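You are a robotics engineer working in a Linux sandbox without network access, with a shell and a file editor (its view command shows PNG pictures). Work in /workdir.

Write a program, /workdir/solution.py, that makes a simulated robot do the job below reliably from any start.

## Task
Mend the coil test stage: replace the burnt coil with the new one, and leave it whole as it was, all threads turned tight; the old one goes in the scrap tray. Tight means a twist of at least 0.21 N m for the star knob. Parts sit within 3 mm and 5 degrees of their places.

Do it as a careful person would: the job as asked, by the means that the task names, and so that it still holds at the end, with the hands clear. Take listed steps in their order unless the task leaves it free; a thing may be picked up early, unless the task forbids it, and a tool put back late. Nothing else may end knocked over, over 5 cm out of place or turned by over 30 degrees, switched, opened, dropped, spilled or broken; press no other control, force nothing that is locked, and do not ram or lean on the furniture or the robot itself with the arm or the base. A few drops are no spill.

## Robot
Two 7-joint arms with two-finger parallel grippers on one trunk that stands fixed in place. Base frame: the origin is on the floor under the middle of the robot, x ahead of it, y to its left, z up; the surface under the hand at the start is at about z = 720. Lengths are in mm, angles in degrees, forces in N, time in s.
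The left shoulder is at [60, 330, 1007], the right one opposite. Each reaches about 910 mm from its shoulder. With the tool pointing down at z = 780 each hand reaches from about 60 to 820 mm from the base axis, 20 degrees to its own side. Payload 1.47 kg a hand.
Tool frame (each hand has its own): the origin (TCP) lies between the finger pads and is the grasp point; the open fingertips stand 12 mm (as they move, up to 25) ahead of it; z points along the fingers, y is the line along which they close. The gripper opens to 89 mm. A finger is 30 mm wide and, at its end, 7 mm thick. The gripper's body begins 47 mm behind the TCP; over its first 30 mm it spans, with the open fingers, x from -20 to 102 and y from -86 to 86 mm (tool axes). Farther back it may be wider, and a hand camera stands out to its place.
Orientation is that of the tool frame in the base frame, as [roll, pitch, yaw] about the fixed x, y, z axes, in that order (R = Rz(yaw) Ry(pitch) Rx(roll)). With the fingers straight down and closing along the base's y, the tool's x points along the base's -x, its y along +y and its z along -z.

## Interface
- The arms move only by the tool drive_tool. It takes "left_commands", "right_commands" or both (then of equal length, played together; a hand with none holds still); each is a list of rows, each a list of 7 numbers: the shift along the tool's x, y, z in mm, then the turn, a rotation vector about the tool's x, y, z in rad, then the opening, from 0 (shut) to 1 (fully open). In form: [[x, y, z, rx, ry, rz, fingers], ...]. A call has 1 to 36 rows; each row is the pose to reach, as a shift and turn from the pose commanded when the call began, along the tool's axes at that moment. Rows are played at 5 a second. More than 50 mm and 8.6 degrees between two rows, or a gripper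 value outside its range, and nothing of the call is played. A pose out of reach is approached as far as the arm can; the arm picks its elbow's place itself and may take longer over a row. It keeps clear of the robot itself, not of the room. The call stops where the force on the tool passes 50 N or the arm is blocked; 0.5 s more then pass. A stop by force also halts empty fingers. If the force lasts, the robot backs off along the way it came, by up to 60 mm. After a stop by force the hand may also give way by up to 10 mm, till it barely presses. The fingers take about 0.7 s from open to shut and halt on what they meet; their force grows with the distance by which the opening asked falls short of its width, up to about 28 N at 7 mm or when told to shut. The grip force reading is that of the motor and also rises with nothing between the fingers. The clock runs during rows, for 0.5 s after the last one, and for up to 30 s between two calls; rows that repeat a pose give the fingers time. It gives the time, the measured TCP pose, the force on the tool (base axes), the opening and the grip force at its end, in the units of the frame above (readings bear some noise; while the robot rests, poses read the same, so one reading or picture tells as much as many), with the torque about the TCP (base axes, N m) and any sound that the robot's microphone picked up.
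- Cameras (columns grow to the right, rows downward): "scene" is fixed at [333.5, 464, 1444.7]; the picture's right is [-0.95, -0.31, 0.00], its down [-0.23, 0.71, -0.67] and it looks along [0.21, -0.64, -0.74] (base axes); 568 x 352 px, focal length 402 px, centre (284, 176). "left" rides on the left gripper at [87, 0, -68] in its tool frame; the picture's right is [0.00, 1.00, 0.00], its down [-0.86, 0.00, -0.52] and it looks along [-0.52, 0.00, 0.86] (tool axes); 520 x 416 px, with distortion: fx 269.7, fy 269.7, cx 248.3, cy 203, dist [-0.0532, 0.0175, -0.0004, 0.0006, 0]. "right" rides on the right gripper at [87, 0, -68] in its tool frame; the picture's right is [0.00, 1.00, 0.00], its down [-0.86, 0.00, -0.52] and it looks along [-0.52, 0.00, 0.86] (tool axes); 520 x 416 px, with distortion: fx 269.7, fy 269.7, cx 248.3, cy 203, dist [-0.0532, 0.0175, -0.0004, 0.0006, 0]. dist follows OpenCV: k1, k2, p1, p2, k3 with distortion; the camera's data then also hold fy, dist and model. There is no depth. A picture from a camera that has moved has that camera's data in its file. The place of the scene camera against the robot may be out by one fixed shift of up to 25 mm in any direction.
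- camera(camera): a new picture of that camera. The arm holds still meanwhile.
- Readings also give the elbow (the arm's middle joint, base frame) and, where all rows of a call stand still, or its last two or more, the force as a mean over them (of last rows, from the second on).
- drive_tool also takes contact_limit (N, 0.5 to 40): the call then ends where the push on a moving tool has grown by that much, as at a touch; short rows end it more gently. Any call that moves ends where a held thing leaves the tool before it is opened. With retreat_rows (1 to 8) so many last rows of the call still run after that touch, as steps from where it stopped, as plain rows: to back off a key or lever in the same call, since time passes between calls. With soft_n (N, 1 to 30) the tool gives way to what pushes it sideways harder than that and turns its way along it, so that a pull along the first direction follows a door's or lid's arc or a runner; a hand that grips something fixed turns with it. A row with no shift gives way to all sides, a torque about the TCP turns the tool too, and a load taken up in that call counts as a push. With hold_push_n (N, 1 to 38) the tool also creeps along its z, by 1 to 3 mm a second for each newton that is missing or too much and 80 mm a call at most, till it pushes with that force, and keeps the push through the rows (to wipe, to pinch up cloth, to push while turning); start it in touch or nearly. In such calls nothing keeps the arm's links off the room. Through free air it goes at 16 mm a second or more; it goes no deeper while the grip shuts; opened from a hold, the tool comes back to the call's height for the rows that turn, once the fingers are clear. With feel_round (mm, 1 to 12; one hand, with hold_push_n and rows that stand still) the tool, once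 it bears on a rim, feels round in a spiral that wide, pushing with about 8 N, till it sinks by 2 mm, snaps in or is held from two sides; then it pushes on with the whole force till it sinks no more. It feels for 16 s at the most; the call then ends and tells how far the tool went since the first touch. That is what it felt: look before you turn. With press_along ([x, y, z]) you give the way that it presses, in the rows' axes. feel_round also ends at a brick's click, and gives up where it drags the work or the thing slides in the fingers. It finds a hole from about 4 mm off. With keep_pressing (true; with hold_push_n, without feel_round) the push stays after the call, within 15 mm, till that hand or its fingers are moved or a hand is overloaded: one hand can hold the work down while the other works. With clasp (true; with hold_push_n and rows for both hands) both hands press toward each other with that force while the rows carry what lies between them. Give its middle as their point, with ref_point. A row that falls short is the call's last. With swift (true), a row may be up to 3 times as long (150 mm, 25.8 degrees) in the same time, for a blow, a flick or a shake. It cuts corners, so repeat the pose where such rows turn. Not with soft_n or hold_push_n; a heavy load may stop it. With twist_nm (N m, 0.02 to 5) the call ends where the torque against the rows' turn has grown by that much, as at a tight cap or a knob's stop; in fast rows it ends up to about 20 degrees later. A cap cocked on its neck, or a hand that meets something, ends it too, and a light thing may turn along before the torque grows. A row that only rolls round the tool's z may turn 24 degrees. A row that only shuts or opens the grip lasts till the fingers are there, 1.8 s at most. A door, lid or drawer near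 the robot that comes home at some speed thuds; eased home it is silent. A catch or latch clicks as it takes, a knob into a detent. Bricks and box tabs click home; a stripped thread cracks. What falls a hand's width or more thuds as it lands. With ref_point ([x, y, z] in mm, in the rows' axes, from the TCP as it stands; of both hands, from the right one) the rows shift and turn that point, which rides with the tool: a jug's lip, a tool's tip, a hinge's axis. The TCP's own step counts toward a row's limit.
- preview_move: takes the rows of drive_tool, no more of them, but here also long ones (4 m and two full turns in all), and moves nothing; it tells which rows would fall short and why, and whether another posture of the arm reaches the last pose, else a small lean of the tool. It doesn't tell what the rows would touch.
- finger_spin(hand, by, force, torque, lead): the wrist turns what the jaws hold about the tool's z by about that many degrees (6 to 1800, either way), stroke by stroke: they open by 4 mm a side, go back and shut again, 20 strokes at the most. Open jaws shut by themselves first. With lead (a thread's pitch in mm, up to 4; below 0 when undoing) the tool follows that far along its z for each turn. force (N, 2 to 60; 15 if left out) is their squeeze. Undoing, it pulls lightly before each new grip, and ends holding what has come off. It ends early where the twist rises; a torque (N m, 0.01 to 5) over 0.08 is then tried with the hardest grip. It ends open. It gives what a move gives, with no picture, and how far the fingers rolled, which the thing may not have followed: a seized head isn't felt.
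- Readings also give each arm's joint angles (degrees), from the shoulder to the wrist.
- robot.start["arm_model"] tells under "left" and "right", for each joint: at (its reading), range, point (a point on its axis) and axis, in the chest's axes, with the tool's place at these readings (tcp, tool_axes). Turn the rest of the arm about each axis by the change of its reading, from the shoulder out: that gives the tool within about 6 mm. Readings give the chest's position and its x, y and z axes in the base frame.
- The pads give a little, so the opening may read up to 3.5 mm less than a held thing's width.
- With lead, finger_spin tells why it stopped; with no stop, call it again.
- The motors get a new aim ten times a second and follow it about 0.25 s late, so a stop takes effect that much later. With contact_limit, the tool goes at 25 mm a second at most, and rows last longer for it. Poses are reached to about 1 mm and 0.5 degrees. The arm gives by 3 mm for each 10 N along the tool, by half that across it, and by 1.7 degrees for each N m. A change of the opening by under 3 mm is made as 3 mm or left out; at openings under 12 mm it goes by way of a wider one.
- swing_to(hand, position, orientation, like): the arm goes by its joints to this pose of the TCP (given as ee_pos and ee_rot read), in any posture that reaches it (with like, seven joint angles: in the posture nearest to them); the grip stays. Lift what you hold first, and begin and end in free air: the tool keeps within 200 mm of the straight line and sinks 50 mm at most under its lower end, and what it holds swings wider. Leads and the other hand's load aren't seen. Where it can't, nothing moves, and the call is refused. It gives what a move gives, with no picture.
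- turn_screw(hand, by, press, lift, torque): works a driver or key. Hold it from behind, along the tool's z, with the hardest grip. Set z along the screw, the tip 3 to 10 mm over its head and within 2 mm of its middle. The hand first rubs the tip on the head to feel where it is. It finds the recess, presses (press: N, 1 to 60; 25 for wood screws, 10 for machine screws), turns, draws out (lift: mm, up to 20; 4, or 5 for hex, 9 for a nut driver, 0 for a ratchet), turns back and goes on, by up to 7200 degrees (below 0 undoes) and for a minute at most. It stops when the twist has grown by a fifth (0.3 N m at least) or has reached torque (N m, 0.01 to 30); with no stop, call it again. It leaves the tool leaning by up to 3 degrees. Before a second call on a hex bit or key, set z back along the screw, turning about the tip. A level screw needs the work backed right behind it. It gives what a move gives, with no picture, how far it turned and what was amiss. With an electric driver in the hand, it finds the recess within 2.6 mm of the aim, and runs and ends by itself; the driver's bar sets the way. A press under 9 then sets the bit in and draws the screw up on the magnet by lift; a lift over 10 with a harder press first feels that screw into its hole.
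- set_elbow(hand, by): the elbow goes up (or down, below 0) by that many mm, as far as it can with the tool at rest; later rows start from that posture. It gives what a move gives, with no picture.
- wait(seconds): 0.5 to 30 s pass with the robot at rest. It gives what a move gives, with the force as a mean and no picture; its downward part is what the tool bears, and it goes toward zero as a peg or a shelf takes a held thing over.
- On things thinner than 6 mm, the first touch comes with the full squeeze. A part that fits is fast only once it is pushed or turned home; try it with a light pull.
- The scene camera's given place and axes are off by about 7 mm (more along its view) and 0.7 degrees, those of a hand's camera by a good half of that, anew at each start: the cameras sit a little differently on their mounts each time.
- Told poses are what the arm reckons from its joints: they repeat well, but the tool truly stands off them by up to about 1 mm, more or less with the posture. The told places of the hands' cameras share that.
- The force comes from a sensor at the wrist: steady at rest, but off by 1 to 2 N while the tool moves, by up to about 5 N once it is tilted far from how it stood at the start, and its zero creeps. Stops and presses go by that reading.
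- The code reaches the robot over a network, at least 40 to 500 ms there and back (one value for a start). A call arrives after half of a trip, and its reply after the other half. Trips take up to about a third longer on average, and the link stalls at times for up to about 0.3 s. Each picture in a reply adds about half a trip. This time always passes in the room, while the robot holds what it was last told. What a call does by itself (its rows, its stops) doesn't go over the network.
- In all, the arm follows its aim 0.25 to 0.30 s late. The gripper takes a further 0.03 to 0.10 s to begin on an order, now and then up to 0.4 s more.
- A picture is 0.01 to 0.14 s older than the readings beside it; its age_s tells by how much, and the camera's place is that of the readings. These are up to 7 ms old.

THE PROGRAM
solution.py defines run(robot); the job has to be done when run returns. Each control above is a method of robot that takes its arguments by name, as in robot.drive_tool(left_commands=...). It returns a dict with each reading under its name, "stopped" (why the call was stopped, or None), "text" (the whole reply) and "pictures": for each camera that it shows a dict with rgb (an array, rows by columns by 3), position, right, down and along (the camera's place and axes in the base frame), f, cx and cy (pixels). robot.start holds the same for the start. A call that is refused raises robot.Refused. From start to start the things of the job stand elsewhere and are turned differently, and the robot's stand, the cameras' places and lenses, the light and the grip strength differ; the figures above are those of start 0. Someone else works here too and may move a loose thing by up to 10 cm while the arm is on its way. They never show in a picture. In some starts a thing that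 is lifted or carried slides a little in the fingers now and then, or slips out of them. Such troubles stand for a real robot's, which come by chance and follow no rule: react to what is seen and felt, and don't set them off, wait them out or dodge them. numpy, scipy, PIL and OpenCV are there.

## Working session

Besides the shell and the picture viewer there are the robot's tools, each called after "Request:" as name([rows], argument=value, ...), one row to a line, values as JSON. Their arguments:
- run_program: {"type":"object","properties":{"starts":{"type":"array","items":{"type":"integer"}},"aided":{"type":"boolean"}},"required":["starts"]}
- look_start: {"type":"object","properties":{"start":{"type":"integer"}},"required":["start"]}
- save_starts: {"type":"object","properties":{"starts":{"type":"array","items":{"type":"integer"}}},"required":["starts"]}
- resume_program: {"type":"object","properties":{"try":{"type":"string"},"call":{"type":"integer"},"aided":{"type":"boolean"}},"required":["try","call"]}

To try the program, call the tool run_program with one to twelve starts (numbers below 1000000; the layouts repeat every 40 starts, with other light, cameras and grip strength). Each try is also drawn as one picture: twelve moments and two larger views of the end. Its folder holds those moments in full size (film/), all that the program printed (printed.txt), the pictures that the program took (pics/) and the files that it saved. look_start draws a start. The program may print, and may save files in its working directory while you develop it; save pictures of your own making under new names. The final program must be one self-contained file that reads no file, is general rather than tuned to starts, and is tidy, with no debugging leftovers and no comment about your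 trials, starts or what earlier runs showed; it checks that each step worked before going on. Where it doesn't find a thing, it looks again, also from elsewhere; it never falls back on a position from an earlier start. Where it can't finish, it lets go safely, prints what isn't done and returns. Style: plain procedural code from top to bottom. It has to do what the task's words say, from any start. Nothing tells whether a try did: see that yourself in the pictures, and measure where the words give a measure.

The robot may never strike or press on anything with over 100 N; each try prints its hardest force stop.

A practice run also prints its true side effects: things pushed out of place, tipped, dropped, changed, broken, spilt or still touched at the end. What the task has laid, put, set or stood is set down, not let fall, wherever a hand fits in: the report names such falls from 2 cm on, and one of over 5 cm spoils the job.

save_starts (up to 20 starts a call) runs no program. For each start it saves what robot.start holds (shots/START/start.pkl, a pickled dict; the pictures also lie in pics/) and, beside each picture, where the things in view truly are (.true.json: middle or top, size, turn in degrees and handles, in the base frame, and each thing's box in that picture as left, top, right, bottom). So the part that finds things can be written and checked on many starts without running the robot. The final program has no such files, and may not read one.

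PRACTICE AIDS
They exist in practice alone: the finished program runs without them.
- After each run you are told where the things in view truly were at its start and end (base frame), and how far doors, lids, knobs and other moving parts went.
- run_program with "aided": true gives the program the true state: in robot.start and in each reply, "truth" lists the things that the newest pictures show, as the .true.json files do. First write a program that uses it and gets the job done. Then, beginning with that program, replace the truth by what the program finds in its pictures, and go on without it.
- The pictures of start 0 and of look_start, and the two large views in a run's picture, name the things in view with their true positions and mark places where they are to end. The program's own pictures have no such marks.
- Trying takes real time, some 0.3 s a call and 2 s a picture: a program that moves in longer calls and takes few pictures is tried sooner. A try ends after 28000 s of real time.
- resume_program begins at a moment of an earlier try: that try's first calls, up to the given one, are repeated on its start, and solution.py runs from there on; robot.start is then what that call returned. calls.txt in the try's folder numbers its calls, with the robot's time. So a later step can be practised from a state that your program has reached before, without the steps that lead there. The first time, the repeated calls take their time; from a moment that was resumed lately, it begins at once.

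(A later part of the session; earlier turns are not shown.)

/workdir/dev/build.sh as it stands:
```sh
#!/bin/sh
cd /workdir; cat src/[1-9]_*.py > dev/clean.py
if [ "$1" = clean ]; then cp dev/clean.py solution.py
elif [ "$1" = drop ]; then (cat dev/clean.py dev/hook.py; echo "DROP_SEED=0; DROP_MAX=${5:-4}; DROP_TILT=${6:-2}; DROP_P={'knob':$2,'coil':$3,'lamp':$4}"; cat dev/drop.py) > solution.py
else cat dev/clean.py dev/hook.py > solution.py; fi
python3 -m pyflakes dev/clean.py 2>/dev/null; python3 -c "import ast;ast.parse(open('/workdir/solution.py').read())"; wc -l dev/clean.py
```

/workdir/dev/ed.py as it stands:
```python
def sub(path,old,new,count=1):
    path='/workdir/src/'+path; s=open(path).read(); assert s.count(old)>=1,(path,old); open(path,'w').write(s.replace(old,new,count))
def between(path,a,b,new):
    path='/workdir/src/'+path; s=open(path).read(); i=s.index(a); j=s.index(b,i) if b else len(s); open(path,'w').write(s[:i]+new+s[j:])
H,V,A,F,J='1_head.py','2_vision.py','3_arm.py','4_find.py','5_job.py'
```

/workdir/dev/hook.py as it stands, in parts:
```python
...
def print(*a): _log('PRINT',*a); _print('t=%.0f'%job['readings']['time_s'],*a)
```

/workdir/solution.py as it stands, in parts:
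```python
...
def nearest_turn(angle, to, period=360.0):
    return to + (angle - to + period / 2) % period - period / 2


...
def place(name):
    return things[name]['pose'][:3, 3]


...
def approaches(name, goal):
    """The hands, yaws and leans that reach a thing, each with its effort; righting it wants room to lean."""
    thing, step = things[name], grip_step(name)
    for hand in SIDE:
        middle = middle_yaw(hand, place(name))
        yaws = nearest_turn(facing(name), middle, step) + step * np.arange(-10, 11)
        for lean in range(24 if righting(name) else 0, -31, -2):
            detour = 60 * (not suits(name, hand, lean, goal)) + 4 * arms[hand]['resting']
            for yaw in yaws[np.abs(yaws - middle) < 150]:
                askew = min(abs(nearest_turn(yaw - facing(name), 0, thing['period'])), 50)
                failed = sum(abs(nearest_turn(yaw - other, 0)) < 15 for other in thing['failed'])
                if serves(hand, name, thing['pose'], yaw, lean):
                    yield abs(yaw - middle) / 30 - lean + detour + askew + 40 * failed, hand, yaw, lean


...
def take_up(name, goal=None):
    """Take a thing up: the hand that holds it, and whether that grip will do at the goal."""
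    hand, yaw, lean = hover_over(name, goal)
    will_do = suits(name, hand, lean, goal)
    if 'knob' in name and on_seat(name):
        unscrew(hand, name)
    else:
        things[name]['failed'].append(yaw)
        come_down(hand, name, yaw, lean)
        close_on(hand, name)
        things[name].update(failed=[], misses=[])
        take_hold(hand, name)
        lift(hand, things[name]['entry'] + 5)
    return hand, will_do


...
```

```bash
cd /workdir && cat src/4_find.py
```

```text
# ---------------------------------------------------------------- knowing where things are

def grip(width, point, depth, swivel=0):
    """One way to grip a thing.

    width: between the pads; point: the point of it that they take; depth: how far the fingertips
    go past that; swivel: the jaws' turn away from the way that the thing faces.
    """
    return {'width': width, 'opening': width + 16, 'point': point, 'depth': depth, 'swivel': swivel}


def lying(turn, height, period, *grips, propped=False):
    """One way for a thing to lie, with the grips that it then offers.

    turn: from upright, as a rotation vector; height: of its origin above what bears it; period: the turn
    about the vertical after which it looks the same; propped: it only stays so on or against other things.
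    """
    return {'turn': turn, 'tilt': norm(turn), 'height': height, 'period': period, 'grips': grips,
            'propped': propped}


def describe_things():
    """What each thing looks like, how it may lie and where it belongs.

    colours, patch: the patch that gives it away in a picture, with its size and height above the origin;
    step: between the turns tried for it; seat, parking: its places, in the stage's frame;
    entry: how far above its seat it begins to engage.
    """
    across = grip(49, (0, 0, 0), 8, swivel=90)
    coil = {'step': 15, 'seat': (0, 0, 41), 'entry': 25, 'parking': (-170, 0, 0),
            'ways': [lying((0, 0, 0), 25, 180, grip(44, (0, 0, 13), 8), across),
                     lying((0, -22.5, 0), 27, 180, grip(44, (5, 0, 12), 8), across, propped=True),
                     lying((35, 0, 0), 32, 360, grip(49, (0, 15, 0), 7), propped=True),
                     lying((90, 0, 0), 22, 45, grip(49, (0, 8, 0), 8))]}
    knob = {'solids': knob_solids(), 'colours': ['dark'], 'patch': (28, 0), 'step': 18, 'entry': 8,
            'ways': [lying((0, 0, 0), 9, 36, grip(29, (0, 0, 4.5), 8)),
                     lying((0, -52, 0), 12, 360, grip(29, (0, 0, 4.5), 8)),
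                     lying((0, -90, 0), 15, 360, grip(29, (0, 0, 4.5), 7)),
                     lying((0, -180, 0), 9, 36, grip(16, (0, 0, -4.5), 2))]}
    things.clear()
    things.update({
        'stage': {'solids': stage_solids(), 'colours': ['orange'], 'patch': (50, 76), 'step': 6,
                  'ways': [lying((0, 0, 0), 0, 180)]},
        'tray': {'solids': tray_solids(), 'colours': ['red'], 'patch': (115, 15), 'step': 10,
                 'ways': [lying((0, 0, 0), 0, 90)]},
        'new coil': dict(coil, solids=coil_solids('white', 'copper'), colours=['orange'], patch=(32, 0)),
        'burnt coil': dict(coil, solids=coil_solids('burnt', 'burnt'), colours=['dark', 'burnt'], patch=(52, 0)),
        'clamp': {'solids': clamp_solids(), 'colours': ['orange'], 'patch': (55, -3), 'step': 7.5,
                  'seat': (0, 0, 79), 'entry': 16, 'parking': (-180, 0, 0),
                  'ways': [lying((0, 0, 0), 13, 180, grip(14, (0, 0, 5), 7)),
                           lying((130, 0, 0), 14, 360, grip(10, (0, 18, -9), 7))]},
        'near knob': dict(knob, seat=(-53, 0, 83), parking=(-140, -90, 0)),
        'far knob': dict(knob, seat=(53, 0, 83), parking=(-140, 90, 0))})
    for thing in things.values():
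        thing.update(thing['ways'][0], pose=None, lost=True, failed=[], misses=[])


def place(name):
    return things[name]['pose'][:3, 3]


def seat(name):
    return things['stage']['pose'] @ shifted(things[name]['seat'])


def upright(name):
    return tilt_of(things[name]['pose']) < 4


def on_seat(name):
    """Whether a thing is on or in its place on the stage, if not yet quite home."""
    if things[name]['lost'] or 'seat' not in things[name]:
        return False
    off = place(name) - seat(name)[:3, 3]
    return upright(name) and norm(off[:2]) < 7 and abs(off[2]) < things[name]['entry'] + 2


def solids_of(name):
    return placed(things[name]['solids'], things[name]['pose'])


def scenery(without):
    """The solids of all other things whose place is known."""
    return [solid for name in things if name != without and not things[name]['lost'] for solid in solids_of(name)]


def set_stage(pose):
    """Note the stage's pose; what sits on it moves along."""
    change = pose @ inv(things['stage']['pose'])
    held = [arm['holds'] for arm in arms.values()]
    for name in [name for name in things if on_seat(name) and name not in held] + ['stage']:
        things[name]['pose'] = change @ things[name]['pose']


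def could_lie_at(name, point):
    """Whether a point is on the table near where a thing was last, and not on the card behind the stage."""
    if things[name]['pose'] is None:
        return norm(point[:2] - [550, 0]) < 550
    x, y, _ = apply(inv(things['stage']['pose']), point)
    return norm((point - place(name))[:2]) < 450 and point[0] > 255 and x < (125 if abs(y) < 170 else 200)


def best_of(sightings):
    return max(sightings, key=lambda one: one['score'], default={'score': 0.0})


def believe(name, found, least=SEEN):
    """Note a sighting of a thing if it is good enough, and tell whether it was."""
    if found['score'] > least:
        things[name].update(found, lost=False)
    return found['score'] > least


def sighting(view, name, guess, slacks, axes=np.eye(4), search=15):
    """The best fit of a thing near a guessed pose. A further slack has to earn its freedom."""
    solids, others, fits = things[name]['solids'], scenery(name), []
    for rank, slack in enumerate(slacks):
        for turn in (0, 18, 36, 54) if 'knob' in name else (0,):
            pose, score = fit(view, solids, guess @ shifted((0, 0, 0), turn), others,
                              (*slack[:5], 20) if 'knob' in name else slack, axes, search)
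            fits.append({'pose': pose, 'score': score - 0.04 * rank})
    return best_of(fits)


def crowded(name, pose):
    return 'seat' in things[name] and overlap(placed(things[name]['solids'], pose), scenery(name)) > -8


def lying_slacks(name, pose):
    """On open table a thing lies flat; on or against other things it may lie anyhow."""
    return [RESTING, TUMBLED] if crowded(name, pose) else [RESTING]


def borne(name, pose):
    """Whether a thing at a pose neither floats nor is sunk into what bears it."""
    return -6 < overlap(placed(things[name]['solids'], pose), scenery(name) + table_solids()) < 5


def refit(view, name):
    """The sighting of a thing close to where it is thought to be."""
    pose = things[name]['pose']
    if on_seat(name):
        return sighting(view, name, pose, [THREADED if 'knob' in name else SEATED])
    found = sighting(view, name, pose, lying_slacks(name, pose))
    return found if borne(name, found['pose']) else best_of([])


def guesses(view, name, way):
    """Likely poses of a thing that lies in one way, best first, each with how far off it may be in pixels."""
    thing, others, found = things[name], scenery(name), []
    size, above = thing['patch']
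    for middle, area in {blob for colour in thing['colours'] for blob in blobs(view, colour, others)}:
        point = on_level(view, middle, TABLE + way['height'] + above) - above * UP
        pixels = size * view['lens'][0, 0] / apply(inv(view['camera']), point + above * UP)[2]
        if not could_lie_at(name, point) or not 0.4 < np.sqrt(area) / pixels < 2.4:
            continue
        search = max(12, 0.3 * pixels)
        for yaw in np.arange(0, way['period'], thing['step']):
            pose = shifted(point, yaw) @ twist([0, 0, 0, *way['turn']])
            for pose in supported(view, thing['solids'], pose, others) if 'seat' in thing else [pose]:
                line = outline(view, placed(thing['solids'], pose), [])
                if len(line['points']) >= 20 and line['shown'] > 0.5 and (not way['propped'] or crowded(name, pose)):
                    found.append((best_shift(view, line, search)[1], pose, search))
    return [guess[1:] for guess in sorted(found, key=lambda guess: -guess[0])]


def spot(view, name):
    """The best sighting of a thing anywhere in a view."""
    thing, found = things[name], []
    for way in thing['ways']:
        for pose, search in guesses(view, name, way)[:3 if 'knob' in name else 8]:
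            found.append(dict(way, **sighting(view, name, pose, lying_slacks(name, pose), search=search)))
    if 'seat' in thing and thing['pose'] is not None and norm((place(name) - seat(name)[:3, 3])[:2]) < 40:
        found.append(dict(thing['ways'][0], **sighting(view, name, seat(name),
                                                       [THREADED if 'knob' in name else SEATED])))
    for one in found:
        shown = outline(view, placed(thing['solids'], one['pose']), scenery(name))['shown']
        misses = sum(norm(one['pose'][:3, 3] - point) < 20 for point in thing['misses'])
        one['score'] = one['score'] * min(1, 0.6 + 0.5 * shown) - 0.05 * misses
    return best_of([one for one in found if borne(name, one['pose'])])


def spot_from(hand, view, name):
    """Spot a thing with a hand's camera; till that is calibrated it may sit well ahead of or behind its place."""
    camera = view['told'] @ arms[hand]['mount']
    return best_of([spot(dict(view, camera=camera @ shifted((0, 0, ahead))), name)
                    for ahead in ((0,) if arms[hand]['calibrated'] else (0, -12, 12))])


def locate(view, name):
    """Find a thing in a view, first of all where it is thought to be; tell whether it is there."""
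    found = best_of([]) if things[name]['lost'] else refit(view, name)
    if found['score'] < (SEEN if on_seat(name) else SURE):
        other = spot(view, name)
        if other['score'] > max(found['score'] + 0.02, (SEEN + SURE) / 2):
            found = other
    unmoved = found['score'] > 0 and not on_seat(name) and norm(found['pose'][:3, 3] - place(name)) < 3
    things[name]['lost'] = not believe(name, found, SEEN - 0.12 * unmoved)
    return not things[name]['lost']


def review(view):
    """What falls may knock other things about: follow the loose ones that are in full view."""
    for name in things:
        if name != 'stage' and not things[name]['lost'] and not on_seat(name):
            in_full = outline(view, solids_of(name), scenery(name))['shown'] > 0.75
            if in_full and refit(view, name)['score'] < SEEN:
                locate(view, name)


def look(hand):
    """A view from a hand's camera. It also follows the held thing and the stage, where that is near."""
    command('wait', seconds=0.5)
    arm = arms[hand]
    picture = command('camera', camera=hand)['pictures'][hand]
    view = make_view(picture, arm['mount'], tool(hand), reading(hand, 'finger_gap'))
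    name = arm['holds']
    if name:
        axes = shifted((0, 0, 0), heading(tool(hand)))
        arm['sees_load'] = believe(name, sighting(view, name, tool(hand) @ arm['in_hand'],
                                                  [GRIPPED, PIVOTED], axes, 24))
        arm['in_hand'] = inv(tool(hand)) @ things[name]['pose']
    if arm['calibrated'] and norm((tool(hand)[:3, 3] - place('stage'))[:2]) < 90:
        found = sighting(view, 'stage', things['stage']['pose'], [RESTING], search=12)
        if found['score'] > SEEN:
            set_stage(found['pose'])
    return view


def lookouts(name):
    """Poses to look from: above where a thing was last, then all over the table."""
    if things[name]['pose'] is not None:
        last = np.array([max(place(name)[0], 380), place(name)[1], TABLE + 190])
        hand = min(SIDE, key=lambda side: norm(last - shoulder(side)) + 100 * arms[side]['resting'])
        for turn in (0, 110, -110):
            yaw = middle_yaw(hand, last) + turn
            yield hand, within_reach(hand, last, yaw, 0), yaw
    for hand, side in SIDE.items():
        for x, y, z, yaw in ((560, -20, 240, -180), (520, -260, 250, -180), (600, -330, 220, -25),
                             (470, -220, 290, -12), (420, -40, 250, -20)):
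            yield hand, np.array([x, y * side, TABLE + z]), yaw * side


def search(name):
    """Look from one place after another till a thing is found; a doubtful sighting waits for more views."""
    things[name]['lost'] = True
    found = best_of([])
    for count, (hand, position, yaw) in enumerate(lookouts(name)):
        travel(hand, position, yaw, 0)
        open_fingers(hand, 89)
        view = look(hand)
        review(view)
        found = best_of([found, spot_from(hand, view, name)])
        if found['score'] > SURE - 0.025 * count and believe(name, found):
            return
    raise Mishap(f'the {name} is nowhere to be seen')


def calibrate_camera(hand):
    """View the whole stage from four poses, and learn from that how the hand's camera is mounted."""
    middle, side = middle_yaw(hand, place('stage')), SIDE[hand]
    views = []
    for yaw, height, lean in ((middle + 85 * side, 160, -12), (-180 * side, 180, -12),
                              (-180 * side, 146, 0), (middle - 85 * side, 160, -12)):
        travel(hand, within_reach(hand, place('stage') + height * UP, yaw, lean), yaw, lean)
        views.append(look(hand))
    parts = [solid for name in things if on_seat(name)
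             for solid in placed(things[name]['solids'], shifted(things[name]['seat']))]
    centred = [solid for solid in parts if solid['material'] == 'brass']
    loose = [solid for solid in parts if solid['material'] != 'brass']
    found = best_of([calibrate(views, things['stage']['solids'] + centred, loose, things['stage']['pose'], ahead)
                     for ahead in (0, -10, 10, -20, 20)])
    if found['score'] < SEEN:
        raise Mishap(f"the {hand} camera's views of the stage don't agree")
    arms[hand].update(mount=found['mount'], calibrated=True)
    set_stage(found['pose'])


def find(name, views):
    """Find a thing in the hands' first views, or else search for it."""
    if not believe(name, best_of([spot_from(hand, view, name) for hand, view in views.items()])):
        search(name)


def survey():
    """Find the stage, calibrate both cameras on it, see where the table is bare, and find tray and new coil."""
    describe_things()
    for arm in arms.values():
        arm.update(mount=np.eye(4), calibrated=False)
    raise_hands()
    views = {hand: look(hand) for hand in SIDE}
    find('stage', views)
    things['stage']['pose'] = shifted(place('stage'), nearest_turn(heading(things['stage']['pose']), 0, 180))
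    for part in ('burnt coil', 'clamp', 'near knob', 'far knob'):
        things[part].update(pose=seat(part), lost=False)
    for hand in sorted(SIDE, key=lambda side: -norm(place('stage') - shoulder(side))):
        calibrate_camera(hand)
    travel(hand, apply(things['stage']['pose'], (-185, 0, 240)), -180 * SIDE[hand], 0)
    job['front'] = look(hand)
    find('tray', views)
    find('new coil', views)


def bare_spots(wanted, load):
    """Points of the table in front of the stage: first those near a wanted one where it looks bare."""
    view = job['front']
    tone = cv2.GaussianBlur(view['tone'], (0, 0), 1.2) * TONE_WEIGHTS
    edges = norm(np.dstack(np.gradient(tone, axis=(0, 1))), axis=2)
    odd = norm(tone[..., :2] - TONE_WEIGHTS[:2] * TONES['table'][:2], axis=2)
    clutter = (np.maximum(edges - 0.05, 0) + np.maximum(odd - 0.35, 0)).astype(np.float32)
    half_x, half_y, _ = np.abs(np.concatenate([solid['edges'][:, 0] for solid in load])).max(0) + 15
    patch = np.stack(np.meshgrid(np.arange(-half_x, half_x, 2), np.arange(-half_y, half_y, 2), [0]), -1)[:, :, 0]
    points = apply(things['stage']['pose'], [(x, y, 0) for x in range(-290, -129, 10) for y in range(-260, 261, 10)])
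    costs = []
    for point in points:
        pixels = project(view, patch + point)
        unsure = sample(clutter, pixels).max() + 0.2 * (~in_picture(view, pixels)).mean()
        costs.append(norm((point - wanted) * [2, 1, 0]) + 3000 * unsure)
    return points[np.argsort(costs)]
```

```bash
cd /workdir && cp -r src dev/src_v4 && python3 - <<'E'
exec(open('/workdir/dev/ed.py').read())
sub(J,"""                failed = sum(abs(nearest_turn(yaw - other, 0)) < 15 for other in thing['failed'])
""","""                failed = sum(abs(nearest_turn(yaw - other, 0)) < 15 and norm(there - place(name)) < 10
                             for other, there in thing['failed'])
""")
sub(J,"things[name]['failed'].append(yaw)","things[name]['failed'].append((yaw, place(name)))")
E
sh dev/build.sh clean; grep -n "failed" solution.py; grep -n "open(\|truth\|pickle\|imwrite" solution.py; grep -n "#" solution.py | head -40; awk 'length>118' solution.py | wc -l
```

```text
1433 dev/clean.py
657:        thing.update(thing['ways'][0], pose=None, lost=True, failed=[], misses=[])
991:                failed = sum(abs(nearest_turn(yaw - other, 0)) < 15 and norm(there - place(name)) < 10
992:                             for other, there in thing['failed'])
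994:                    yield abs(yaw - middle) / 30 - lean + detour + askew + 40 * failed, hand, yaw, lean
1086:        things[name]['failed'].append((yaw, place(name)))
1089:        things[name].update(failed=[], misses=[])
19:# Each material as log(red / green), log(green / blue) and log brightness against the table.
27:# How far a fit may move a thing: along and about x, y and z.
35:CLEAR = TABLE + 106    # what is carried stays above this, and so above the stage's knobs
36:HOVER = 45             # the last look is taken this far above a grasp
37:SEEN = 0.65            # the least score of a fit that counts as seeing a thing
38:SURE = 0.85            # a score that leaves no doubt
39:PITCH = 1.25           # of the knobs' thread
40:TRAVEL = 7.2           # of a knob on its thread
41:TIGHT = 0.33           # N m aimed for; 0.21 is asked
43:arms = {}      # per hand: opening, what it holds, and the camera's mount correction
44:things = {}    # per name: solids, pose, and the way it rests and is gripped
45:job = {}       # the robot, its last readings and what is known of the table
52:# ---------------------------------------------------------------- poses
88:# ---------------------------------------------------------------- solid models
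212:# ---------------------------------------------------------------- fitting models to pictures
419:# ---------------------------------------------------------------- moving an arm
603:# ---------------------------------------------------------------- knowing where things are
924:# ---------------------------------------------------------------- picking up
1105:# ---------------------------------------------------------------- setting down
1247:# ---------------------------------------------------------------- turning the knobs
1357:# ---------------------------------------------------------------- the job
0
```

Request:
run_program(starts=[400,401,402,403,404,405,406,407,408,409,410,411], aided=false)

```text
start 400: the program ran to its end; ended at 807 s after 487 calls; force stops 0; side effects: none; picture: runs/029_start400/film.png
truly, at the start (base frame, mm): new coil middle [478.0, -278.0, 745.0], turned -180.0 degrees; coil clamp middle [615.0, -100.0, 799.0], turned -90.0 degrees; star knob middle [562.0, -100.0, 803.0], turned -90.0 degrees; star knob middle [668.0, -100.0, 803.0], turned -90.0 degrees; burnt coil middle [615.0, -100.0, 761.0], turned -90.0 degrees; scrap top [473.0, 105.0, 724.0], turned -60.0 degrees; scrap tray middle [473.0, 105.0, 735.0], turned -60.0 degrees; terminal block middle [545.0, -515.0, 741.0], turned -90.0 degrees; blue relay middle [615.0, -515.0, 744.0], turned -90.0 degrees; blue relay middle [545.0, -575.0, 744.0], turned 0.0 degrees; left parts holder middle [580.0, -545.0, 728.0], turned -90.0 degrees; yellow fuse middle [615.0, -575.0, 741.0], turned 0.0 degrees
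truly, at the end (base frame, mm): new coil middle [616.0, -100.0, 761.0], turned -90.0 degrees; coil clamp middle [616.0, -99.0, 799.0], turned -90.0 degrees; star knob middle [562.0, -100.0, 803.0], turned -8.0 degrees; star knob middle [668.0, -100.0, 803.0], turned -22.0 degrees; burnt coil middle [473.0, 108.0, 749.0], turned -90.0 degrees; scrap top [473.0, 105.0, 724.0], turned -60.0 degrees; scrap tray middle [473.0, 105.0, 735.0], turned -60.0 degrees; terminal block middle [545.0, -515.0, 741.0], turned -90.0 degrees; blue relay middle [615.0, -515.0, 744.0], turned -90.0 degrees; leaflet middle [853.0, -115.0, 853.0], turned -97.0 degrees; left parts holder middle [580.0, -545.0, 728.0], turned -90.0 degrees; blue relay middle [545.0, -575.0, 744.0], turned 0.0 degrees
The far knob is tight at 0.34 N m.
The near knob is tight at 0.35 N m.
The stage is mended.

start 401: the program ran to its end; ended at 796 s after 484 calls; force stops 0; side effects: none; picture: runs/029_start401/film.png
truly, at the start (base frame, mm): new coil middle [435.0, -184.0, 745.0], turned -101.0 degrees; coil clamp middle [615.0, 0.0, 799.0], turned -90.0 degrees; star knob middle [562.0, 0.0, 803.0], turned -90.0 degrees; star knob middle [668.0, 0.0, 803.0], turned -90.0 degrees; burnt coil middle [615.0, 0.0, 761.0], turned -90.0 degrees; scrap top [625.0, 247.0, 724.0], turned -75.0 degrees; terminal block middle [545.0, -415.0, 741.0], turned -90.0 degrees; blue relay middle [615.0, -415.0, 744.0], turned -90.0 degrees; blue relay middle [545.0, -475.0, 744.0], turned 0.0 degrees; left parts holder middle [580.0, -445.0, 728.0], turned -90.0 degrees; yellow fuse middle [615.0, -475.0, 741.0], turned 0.0 degrees; scrap tray middle [625.0, 247.0, 735.0], turned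 -75.0 degrees
truly, at the end (base frame, mm): new coil middle [615.0, 0.0, 761.0], turned -90.0 degrees; coil clamp middle [616.0, 0.0, 799.0], turned -90.0 degrees; star knob middle [562.0, 0.0, 803.0], turned -5.0 degrees; star knob middle [668.0, 0.0, 803.0], turned -13.0 degrees; burnt coil middle [624.0, 247.0, 749.0], turned -90.0 degrees; scrap top [625.0, 247.0, 724.0], turned -75.0 degrees; scrap tray middle [625.0, 247.0, 735.0], turned -75.0 degrees; terminal block middle [545.0, -415.0, 741.0], turned -90.0 degrees; blue relay middle [615.0, -415.0, 744.0], turned -90.0 degrees; blue relay middle [545.0, -475.0, 744.0], turned 0.0 degrees; left parts holder middle [580.0, -445.0, 728.0], turned -90.0 degrees; yellow fuse middle [615.0, -475.0, 741.0], turned 0.0 degrees; leaflet middle [816.0, 56.0, 853.0], turned -92.0 degrees
Trouble: the fingers missed the clamp.
The far knob is tight at 0.36 N m.
The near knob is tight at 0.33 N m.
The stage is mended.

start 402: the program ran to its end; ended at 872 s after 479 calls; force stops 0; side effects: none; picture: runs/029_start402/film.png
truly, at the start (base frame, mm): new coil middle [533.0, 6.0, 745.0], turned -169.0 degrees; coil clamp middle [665.0, 100.0, 799.0], turned -90.0 degrees; star knob middle [612.0, 100.0, 803.0], turned -90.0 degrees; star knob middle [718.0, 100.0, 803.0], turned -90.0 degrees; burnt coil middle [665.0, 100.0, 761.0], turned -90.0 degrees; scrap top [684.0, 359.0, 724.0], turned -80.0 degrees; terminal block middle [595.0, -315.0, 741.0], turned -90.0 degrees; scrap tray middle [684.0, 359.0, 735.0], turned -80.0 degrees
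truly, at the end (base frame, mm): new coil middle [666.0, 101.0, 761.0], turned -90.0 degrees; coil clamp middle [665.0, 101.0, 799.0], turned -90.0 degrees; star knob middle [612.0, 100.0, 803.0], turned 79.0 degrees; star knob middle [718.0, 100.0, 803.0], turned 50.0 degrees; burnt coil middle [685.0, 361.0, 749.0], turned -90.0 degrees; scrap top [684.0, 359.0, 724.0], turned -80.0 degrees; terminal block middle [595.0, -315.0, 741.0], turned -90.0 degrees; blue relay middle [595.0, -375.0, 744.0], turned 0.0 degrees; blue relay middle [665.0, -315.0, 744.0], turned -90.0 degrees; left parts holder middle [630.0, -345.0, 728.0], turned -90.0 degrees; yellow fuse middle [665.0, -375.0, 741.0], turned 0.0 degrees; scrap tray middle [684.0, 359.0, 735.0], turned -80.0 degrees
The far knob is tight at 0.34 N m.
The near knob is tight at 0.38 N m.
The stage is mended.

start 403: the program ran to its end; ended at 851 s after 466 calls; force stops 0; side effects: none; picture: runs/029_start403/film.png
truly, at the start (base frame, mm): new coil middle [461.0, -244.0, 745.0], turned -40.0 degrees; coil clamp middle [615.0, -50.0, 799.0], turned -90.0 degrees; star knob middle [562.0, -50.0, 803.0], turned -90.0 degrees; star knob middle [668.0, -50.0, 803.0], turned -90.0 degrees; burnt coil middle [615.0, -50.0, 761.0], turned -90.0 degrees; scrap top [510.0, 203.0, 724.0], turned -80.0 degrees; scrap tray middle [510.0, 203.0, 735.0], turned -80.0 degrees; terminal block middle [545.0, -465.0, 741.0], turned -90.0 degrees; blue relay middle [615.0, -465.0, 744.0], turned -90.0 degrees; blue relay middle [545.0, -525.0, 744.0], turned 0.0 degrees
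truly, at the end (base frame, mm): new coil middle [615.0, -49.0, 761.0], turned -90.0 degrees; coil clamp middle [616.0, -49.0, 799.0], turned -90.0 degrees; star knob middle [562.0, -50.0, 803.0], turned -9.0 degrees; star knob middle [668.0, -50.0, 803.0], turned -15.0 degrees; burnt coil middle [511.0, 206.0, 749.0], turned -90.0 degrees; scrap tray middle [510.0, 203.0, 735.0], turned -80.0 degrees; terminal block middle [545.0, -465.0, 741.0], turned -90.0 degrees; blue relay middle [615.0, -465.0, 744.0], turned -90.0 degrees; blue relay middle [545.0, -525.0, 744.0], turned 0.0 degrees; left parts holder middle [580.0, -495.0, 728.0], turned -90.0 degrees; yellow fuse middle [615.0, -525.0, 741.0], turned 0.0 degrees
The far knob is tight at 0.37 N m.
The near knob is tight at 0.34 N m.
The stage is mended.

start 404: the program ran to its end; ended at 775 s after 481 calls; force stops 0; side effects: none; picture: runs/029_start404/film.png
truly, at the start (base frame, mm): new coil middle [482.0, -138.0, 745.0], turned 38.0 degrees; coil clamp middle [615.0, 100.0, 799.0], turned -90.0 degrees; star knob middle [562.0, 100.0, 803.0], turned -90.0 degrees; star knob middle [668.0, 100.0, 803.0], turned -90.0 degrees; burnt coil middle [615.0, 100.0, 761.0], turned -90.0 degrees; scrap top [548.0, 348.0, 724.0], turned -105.0 degrees; scrap tray middle [548.0, 348.0, 735.0], turned -105.0 degrees; terminal block middle [545.0, -315.0, 741.0], turned -90.0 degrees
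truly, at the end (base frame, mm): new coil middle [615.0, 101.0, 761.0], turned 90.0 degrees; coil clamp middle [615.0, 100.0, 799.0], turned -90.0 degrees; star knob middle [562.0, 100.0, 803.0], turned 79.0 degrees; star knob middle [668.0, 100.0, 803.0], turned 79.0 degrees; burnt coil middle [548.0, 350.0, 749.0], turned -90.0 degrees; terminal block middle [545.0, -315.0, 741.0], turned -90.0 degrees; blue relay middle [545.0, -375.0, 744.0], turned 0.0 degrees; blue relay middle [615.0, -315.0, 744.0], turned -90.0 degrees; scrap tray middle [548.0, 348.0, 735.0], turned -105.0 degrees; left parts holder middle [580.0, -345.0, 728.0], turned -90.0 degrees; yellow fuse middle [615.0, -375.0, 741.0], turned 0.0 degrees; leaflet middle [842.0, 95.0, 853.0], turned -81.0 degrees
The far knob is tight at 0.44 N m.
The near knob is tight at 0.35 N m.
The stage is mended.

start 405: the program ran to its end; ended at 908 s after 474 calls; force stops 0; side effects: none; picture: runs/029_start405/film.png
truly, at the start (base frame, mm): new coil middle [532.0, -28.0, 745.0], turned -103.0 degrees; coil clamp middle [665.0, 100.0, 799.0], turned -90.0 degrees; star knob middle [612.0, 100.0, 803.0], turned -90.0 degrees; star knob middle [718.0, 100.0, 803.0], turned -90.0 degrees; burnt coil middle [665.0, 100.0, 761.0], turned -90.0 degrees; scrap top [512.0, 242.0, 724.0], turned -115.0 degrees; terminal block middle [595.0, -315.0, 741.0], turned -90.0 degrees; scrap tray middle [512.0, 242.0, 735.0], turned -115.0 degrees; blue relay middle [595.0, -375.0, 744.0], turned 0.0 degrees; blue relay middle [665.0, -315.0, 744.0], turned -90.0 degrees; left parts holder middle [630.0, -345.0, 728.0], turned -90.0 degrees; yellow fuse middle [665.0, -375.0, 741.0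], turned 0.0 degrees
truly, at the end (base frame, mm): new coil middle [665.0, 101.0, 761.0], turned -90.0 degrees; coil clamp middle [666.0, 101.0, 799.0], turned -90.0 degrees; star knob middle [612.0, 100.0, 803.0], turned 74.0 degrees; star knob middle [718.0, 100.0, 803.0], turned 85.0 degrees; burnt coil middle [512.0, 240.0, 749.0], turned -90.0 degrees; scrap top [512.0, 242.0, 724.0], turned -115.0 degrees; scrap tray middle [512.0, 242.0, 735.0], turned -115.0 degrees; terminal block middle [595.0, -315.0, 741.0], turned -90.0 degrees; blue relay middle [595.0, -375.0, 744.0], turned 0.0 degrees; blue relay middle [665.0, -315.0, 744.0], turned -90.0 degrees; left parts holder middle [630.0, -345.0, 728.0], turned -90.0 degrees; yellow fuse middle [665.0, -375.0, 741.0], turned 0.0 degrees
Trouble: the fingers missed the far knob.
The far knob is tight at 0.36 N m.
The near knob is tight at 0.35 N m.
The stage is mended.

start 406: the program ran to its end; ended at 832 s after 474 calls; force stops 0; side effects: none; picture: runs/029_start406/film.png
truly, at the start (base frame, mm): new coil middle [364.0, -174.0, 745.0], turned -16.0 degrees; coil clamp middle [615.0, 0.0, 799.0], turned -90.0 degrees; star knob middle [562.0, 0.0, 803.0], turned -90.0 degrees; star knob middle [668.0, 0.0, 803.0], turned -90.0 degrees; burnt coil middle [615.0, 0.0, 761.0], turned -90.0 degrees; scrap top [588.0, 259.0, 724.0], turned -78.0 degrees; terminal block middle [545.0, -415.0, 741.0], turned -90.0 degrees; scrap tray middle [588.0, 259.0, 735.0], turned -78.0 degrees
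truly, at the end (base frame, mm): new coil middle [616.0, -1.0, 761.0], turned 90.0 degrees; coil clamp middle [616.0, 0.0, 799.0], turned -90.0 degrees; star knob middle [562.0, 0.0, 803.0], turned -7.0 degrees; star knob middle [668.0, 0.0, 803.0], turned -10.0 degrees; burnt coil middle [588.0, 261.0, 749.0], turned -91.0 degrees; scrap top [588.0, 259.0, 724.0], turned -78.0 degrees; scrap tray middle [588.0, 259.0, 735.0], turned -78.0 degrees; terminal block middle [545.0, -415.0, 741.0], turned -90.0 degrees; blue relay middle [615.0, -415.0, 744.0], turned -90.0 degrees; blue relay middle [545.0, -475.0, 744.0], turned 0.0 degrees; left parts holder middle [580.0, -445.0, 728.0], turned -90.0 degrees; yellow fuse middle [615.0, -475.0, 741.0], turned 0.0 degrees
The far knob is tight at 0.35 N m.
The near knob is tight at 0.35 N m.
The stage is mended.

start 407: the program ran to its end; ended at 1027 s after 579 calls; force stops 0; side effects: none; picture: runs/029_start407/film.png
truly, at the start (base frame, mm): new coil middle [566.0, -257.0, 745.0], turned 111.0 degrees; coil clamp middle [665.0, -50.0, 799.0], turned -90.0 degrees; star knob middle [612.0, -50.0, 803.0], turned -90.0 degrees; star knob middle [718.0, -50.0, 803.0], turned -90.0 degrees; burnt coil middle [665.0, -50.0, 761.0], turned -90.0 degrees; scrap top [661.0, 197.0, 724.0], turned -115.0 degrees; terminal block middle [595.0, -465.0, 741.0], turned -90.0 degrees; blue relay middle [665.0, -465.0, 744.0], turned -90.0 degrees; blue relay middle [595.0, -525.0, 744.0], turned 0.0 degrees; left parts holder middle [630.0, -495.0, 728.0], turned -90.0 degrees; yellow fuse middle [665.0, -525.0, 741.0], turned 0.0 degrees; scrap tray middle [661.0, 197.0, 735.0], turned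 -115.0 degrees
truly, at the end (base frame, mm): new coil middle [666.0, -50.0, 761.0], turned 90.0 degrees; coil clamp middle [665.0, -49.0, 799.0], turned -90.0 degrees; star knob middle [612.0, -50.0, 803.0], turned -15.0 degrees; star knob middle [718.0, -50.0, 803.0], turned -105.0 degrees; burnt coil middle [660.0, 196.0, 749.0], turned -90.0 degrees; scrap top [661.0, 197.0, 724.0], turned -115.0 degrees; scrap tray middle [661.0, 197.0, 735.0], turned -115.0 degrees; terminal block middle [595.0, -465.0, 741.0], turned -90.0 degrees; blue relay middle [665.0, -465.0, 744.0], turned -90.0 degrees; blue relay middle [595.0, -525.0, 744.0], turned 0.0 degrees; left parts holder middle [630.0, -495.0, 728.0], turned -90.0 degrees; yellow fuse middle [665.0, -525.0, 741.0], turned 0.0 degrees
The far knob is tight at 0.33 N m.
The near knob is tight at 0.39 N m.
The stage is mended.

start 408: the program ran to its end; ended at 822 s after 466 calls; force stops 0; side effects: none; picture: runs/029_start408/film.png
truly, at the start (base frame, mm): new coil middle [453.0, -305.0, 745.0], turned 3.0 degrees; coil clamp middle [615.0, -100.0, 799.0], turned -90.0 degrees; star knob middle [562.0, -100.0, 803.0], turned -90.0 degrees; star knob middle [668.0, -100.0, 803.0], turned -90.0 degrees; burnt coil middle [615.0, -100.0, 761.0], turned -90.0 degrees; scrap top [559.0, 171.0, 724.0], turned -102.0 degrees; scrap tray middle [559.0, 171.0, 735.0], turned -102.0 degrees; red magnet middle [465.0, 450.0, 730.0], turned -90.0 degrees; terminal block middle [545.0, -515.0, 741.0], turned -90.0 degrees; blue relay middle [615.0, -515.0, 744.0], turned -90.0 degrees; thumb nut middle [595.0, 455.0, 727.0], turned -90.0 degrees; blue relay middle [545.0, -575.0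, 744.0], turned 0.0 degrees; blue magnet middle [480.0, 505.0, 730.0], turned -90.0 degrees
truly, at the end (base frame, mm): new coil middle [615.0, -100.0, 761.0], turned -90.0 degrees; coil clamp middle [616.0, -100.0, 799.0], turned -89.0 degrees; star knob middle [562.0, -100.0, 803.0], turned 21.0 degrees; star knob middle [668.0, -100.0, 803.0], turned -20.0 degrees; burnt coil middle [561.0, 172.0, 749.0], turned -90.0 degrees; scrap tray middle [559.0, 171.0, 735.0], turned -102.0 degrees; thumb nut middle [595.0, 455.0, 727.0], turned -90.0 degrees; terminal block middle [545.0, -515.0, 741.0], turned -90.0 degrees; blue relay middle [615.0, -515.0, 744.0], turned -90.0 degrees; sensor holder middle [705.0, 445.0, 726.0], turned -90.0 degrees; left parts holder middle [580.0, -545.0, 728.0], turned -90.0 degrees; blue relay middle [545.0, -575.0, 744.0], turned 0.0 degrees; ball bearing middle [555.0, 555.0, 725.0], turned -90.0 degrees
The far knob is tight at 0.36 N m.
The near knob is tight at 0.33 N m.
The stage is mended.

start 409: the program ran to its end; ended at 842 s after 471 calls; force stops 0; side effects: none; picture: runs/029_start409/film.png
truly, at the start (base frame, mm): new coil middle [389.0, -223.0, 745.0], turned -25.0 degrees; coil clamp middle [615.0, -50.0, 799.0], turned -90.0 degrees; star knob middle [562.0, -50.0, 803.0], turned -90.0 degrees; star knob middle [668.0, -50.0, 803.0], turned -90.0 degrees; burnt coil middle [615.0, -50.0, 761.0], turned -90.0 degrees; scrap top [607.0, 230.0, 724.0], turned -80.0 degrees; scrap tray middle [607.0, 230.0, 735.0], turned -80.0 degrees; terminal block middle [545.0, -465.0, 741.0], turned -90.0 degrees; blue relay middle [615.0, -465.0, 744.0], turned -90.0 degrees
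truly, at the end (base frame, mm): new coil middle [615.0, -50.0, 761.0], turned 90.0 degrees; coil clamp middle [615.0, -50.0, 799.0], turned -90.0 degrees; star knob middle [562.0, -50.0, 803.0], turned -11.0 degrees; star knob middle [668.0, -50.0, 803.0], turned -14.0 degrees; burnt coil middle [607.0, 230.0, 749.0], turned -90.0 degrees; scrap top [607.0, 230.0, 724.0], turned -80.0 degrees; scrap tray middle [607.0, 230.0, 735.0], turned -80.0 degrees; terminal block middle [545.0, -465.0, 741.0], turned -90.0 degrees; blue relay middle [615.0, -465.0, 744.0], turned -90.0 degrees; blue relay middle [545.0, -525.0, 744.0], turned 0.0 degrees; left parts holder middle [580.0, -495.0, 728.0], turned -90.0 degrees; yellow fuse middle [615.0, -525.0, 741.0], turned 0.0 degrees
The far knob is tight at 0.34 N m.
The near knob is tight at 0.35 N m.
The stage is mended.

start 410: the program ran to its end; ended at 804 s after 473 calls; force stops 0; side effects: none; picture: runs/029_start410/film.png
truly, at the start (base frame, mm): new coil middle [519.0, -161.0, 745.0], turned 84.0 degrees; coil clamp middle [665.0, -100.0, 799.0], turned -90.0 degrees; star knob middle [612.0, -100.0, 803.0], turned -90.0 degrees; star knob middle [718.0, -100.0, 803.0], turned -90.0 degrees; burnt coil middle [665.0, -100.0, 761.0], turned -90.0 degrees; scrap top [602.0, 161.0, 724.0], turned -119.0 degrees; scrap tray middle [602.0, 161.0, 735.0], turned -119.0 degrees; red magnet middle [515.0, 450.0, 730.0], turned -90.0 degrees
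truly, at the end (base frame, mm): new coil middle [665.0, -99.0, 761.0], turned 90.0 degrees; coil clamp middle [666.0, -100.0, 799.0], turned -90.0 degrees; star knob middle [612.0, -100.0, 803.0], turned 17.0 degrees; star knob middle [718.0, -100.0, 803.0], turned -21.0 degrees; burnt coil middle [602.0, 159.0, 749.0], turned -90.0 degrees; scrap top [602.0, 161.0, 724.0], turned -119.0 degrees; scrap tray middle [602.0, 161.0, 735.0], turned -119.0 degrees; terminal block middle [595.0, -515.0, 741.0], turned -90.0 degrees; blue relay middle [665.0, -515.0, 744.0], turned -90.0 degrees
The far knob is tight at 0.33 N m.
The near knob is tight at 0.41 N m.
The stage is mended.

start 411: the program ran to its end; ended at 1187 s after 578 calls; force stops 0; side effects: none; picture: runs/029_start411/film.png
truly, at the start (base frame, mm): new coil middle [448.0, -55.0, 745.0], turned -171.0 degrees; coil clamp middle [665.0, -50.0, 799.0], turned -90.0 degrees; star knob middle [612.0, -50.0, 803.0], turned -90.0 degrees; star knob middle [718.0, -50.0, 803.0], turned -90.0 degrees; burnt coil middle [665.0, -50.0, 761.0], turned -90.0 degrees; scrap top [655.0, 232.0, 724.0], turned -119.0 degrees; scrap tray middle [655.0, 232.0, 735.0], turned -119.0 degrees
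truly, at the end (base frame, mm): new coil middle [665.0, -49.0, 761.0], turned 91.0 degrees; coil clamp middle [666.0, -49.0, 799.0], turned -90.0 degrees; star knob middle [612.0, -50.0, 803.0], turned -13.0 degrees; star knob middle [718.0, -50.0, 803.0], turned -106.0 degrees; burnt coil middle [656.0, 230.0, 749.0], turned -90.0 degrees; scrap top [655.0, 232.0, 724.0], turned -119.0 degrees; scrap tray middle [655.0, 232.0, 735.0], turned -119.0 degrees; terminal block middle [595.0, -465.0, 741.0], turned -90.0 degrees; red magnet middle [515.0, 500.0, 730.0], turned -90.0 degrees; blue relay middle [665.0, -465.0, 744.0], turned -90.0 degrees; blue relay middle [595.0, -525.0, 744.0], turned 0.0 degrees; left parts holder middle [630.0, -495.0, 728.0], turned -90.0 degrees; yellow fuse middle [665.0, -525.0, 741.0], turned 0.0 degrees
The far knob is tight at 0.38 N m.
The near knob is tight at 0.35 N m.
The stage is mended.
```

View /workdir/runs/029_start401/film.png

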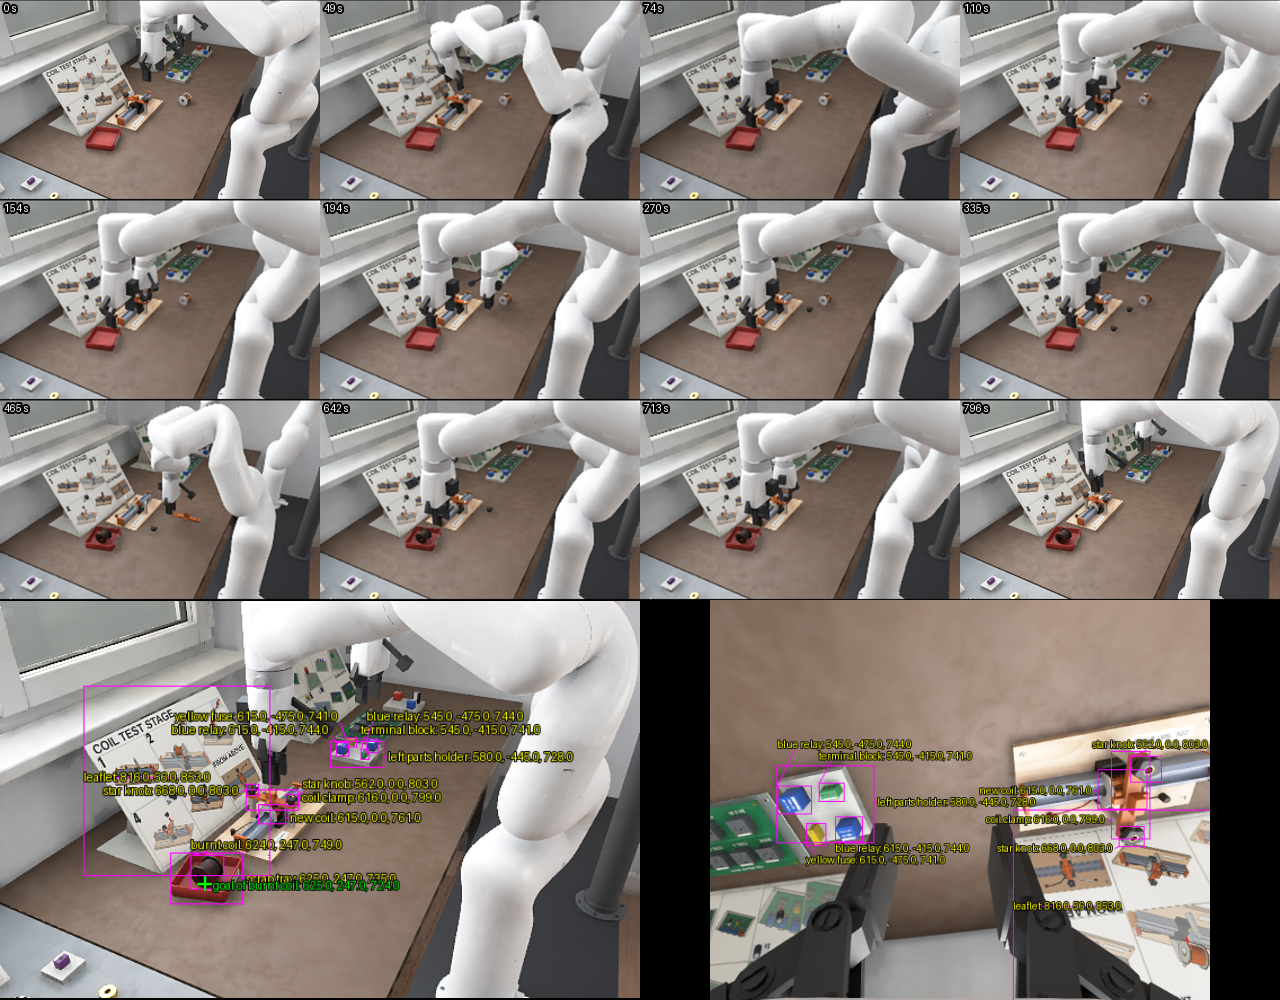

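```bash
cd /workdir && ls runs/029_start401 runs/029_start401/film && cat runs/029_start401/printed.txt && grep -n -i "slip\|left the tool\|thud\|crack" runs/029_start4*/calls.txt | head; head -5 runs/029_start401/calls.txt
```

```text
runs/029_start401:
calls.txt
film
film.png
pics
printed.txt
solution.py

runs/029_start401/film:
00_0s.png
01_49s.png
02_74s.png
03_110s.png
04_154s.png
05_194s.png
06_270s.png
07_335s.png
08_465s.png
09_642s.png
10_713s.png
11_796s.png
Trouble: the fingers missed the clamp.
The far knob is tight at 0.36 N m.
The near knob is tight at 0.33 N m.
The stage is mended.
1 1.1 s swing_to
2 3.3 s swing_to
3 4.3 s wait
4 4.4 s camera
5 5.5 s wait
```

```bash
cd /workdir && ls runs/029_start401/pics | grep png | tr '\n' ' '; echo; ls runs/029_start405/pics | grep png | tr '\n' ' '; echo; python3 - <<'E'
import glob
from PIL import Image, ImageDraw
ims=[]
for s in range(400,412):
    f=sorted(glob.glob(f'runs/029_start{s}/film/*.png'))[-1]
    im=Image.open(f).convert('RGB')
    ImageDraw.Draw(im).text((5,5),str(s),fill=(255,255,0))
    ims.append(im)
w,h=ims[0].size; print(w,h)
M=Image.new('RGB',(3*w,4*h))
for i,im in enumerate(ims): M.paste(im,((i%3)*w,(i//3)*h))
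M.save('/tmp/ends029.png')
E
```

```text
000_left.png 000_right.png 000_scene.png 004_right.png 007_left.png 012_right.png 016_right.png 019_right.png 023_right.png 030_left.png 034_left.png 037_left.png 041_left.png 044_left.png 053_right.png 140_right.png 145_right.png 225_right.png 231_right.png 247_right.png 254_left.png 265_left.png 273_left.png 278_left.png 290_left.png 295_left.png 300_left.png 307_left.png 320_left.png 325_left.png 337_left.png 344_left.png 350_right.png 362_right.png 448_right.png 452_right.png 463_right.png 531_right.png 
000_left.png 000_right.png 000_scene.png 004_right.png 007_left.png 012_right.png 016_right.png 019_right.png 023_right.png 030_left.png 034_left.png 037_left.png 041_left.png 045_left.png 050_left.png 138_left.png 142_left.png 222_left.png 228_left.png 244_left.png 251_left.png 261_left.png 269_left.png 274_left.png 288_left.png 296_left.png 300_left.png 306_left.png 318_left.png 325_left.png 330_left.png 343_left.png 348_left.png 354_left.png 365_left.png 434_left.png 438_left.png 450_left.png 520_left.png 
640 400
```

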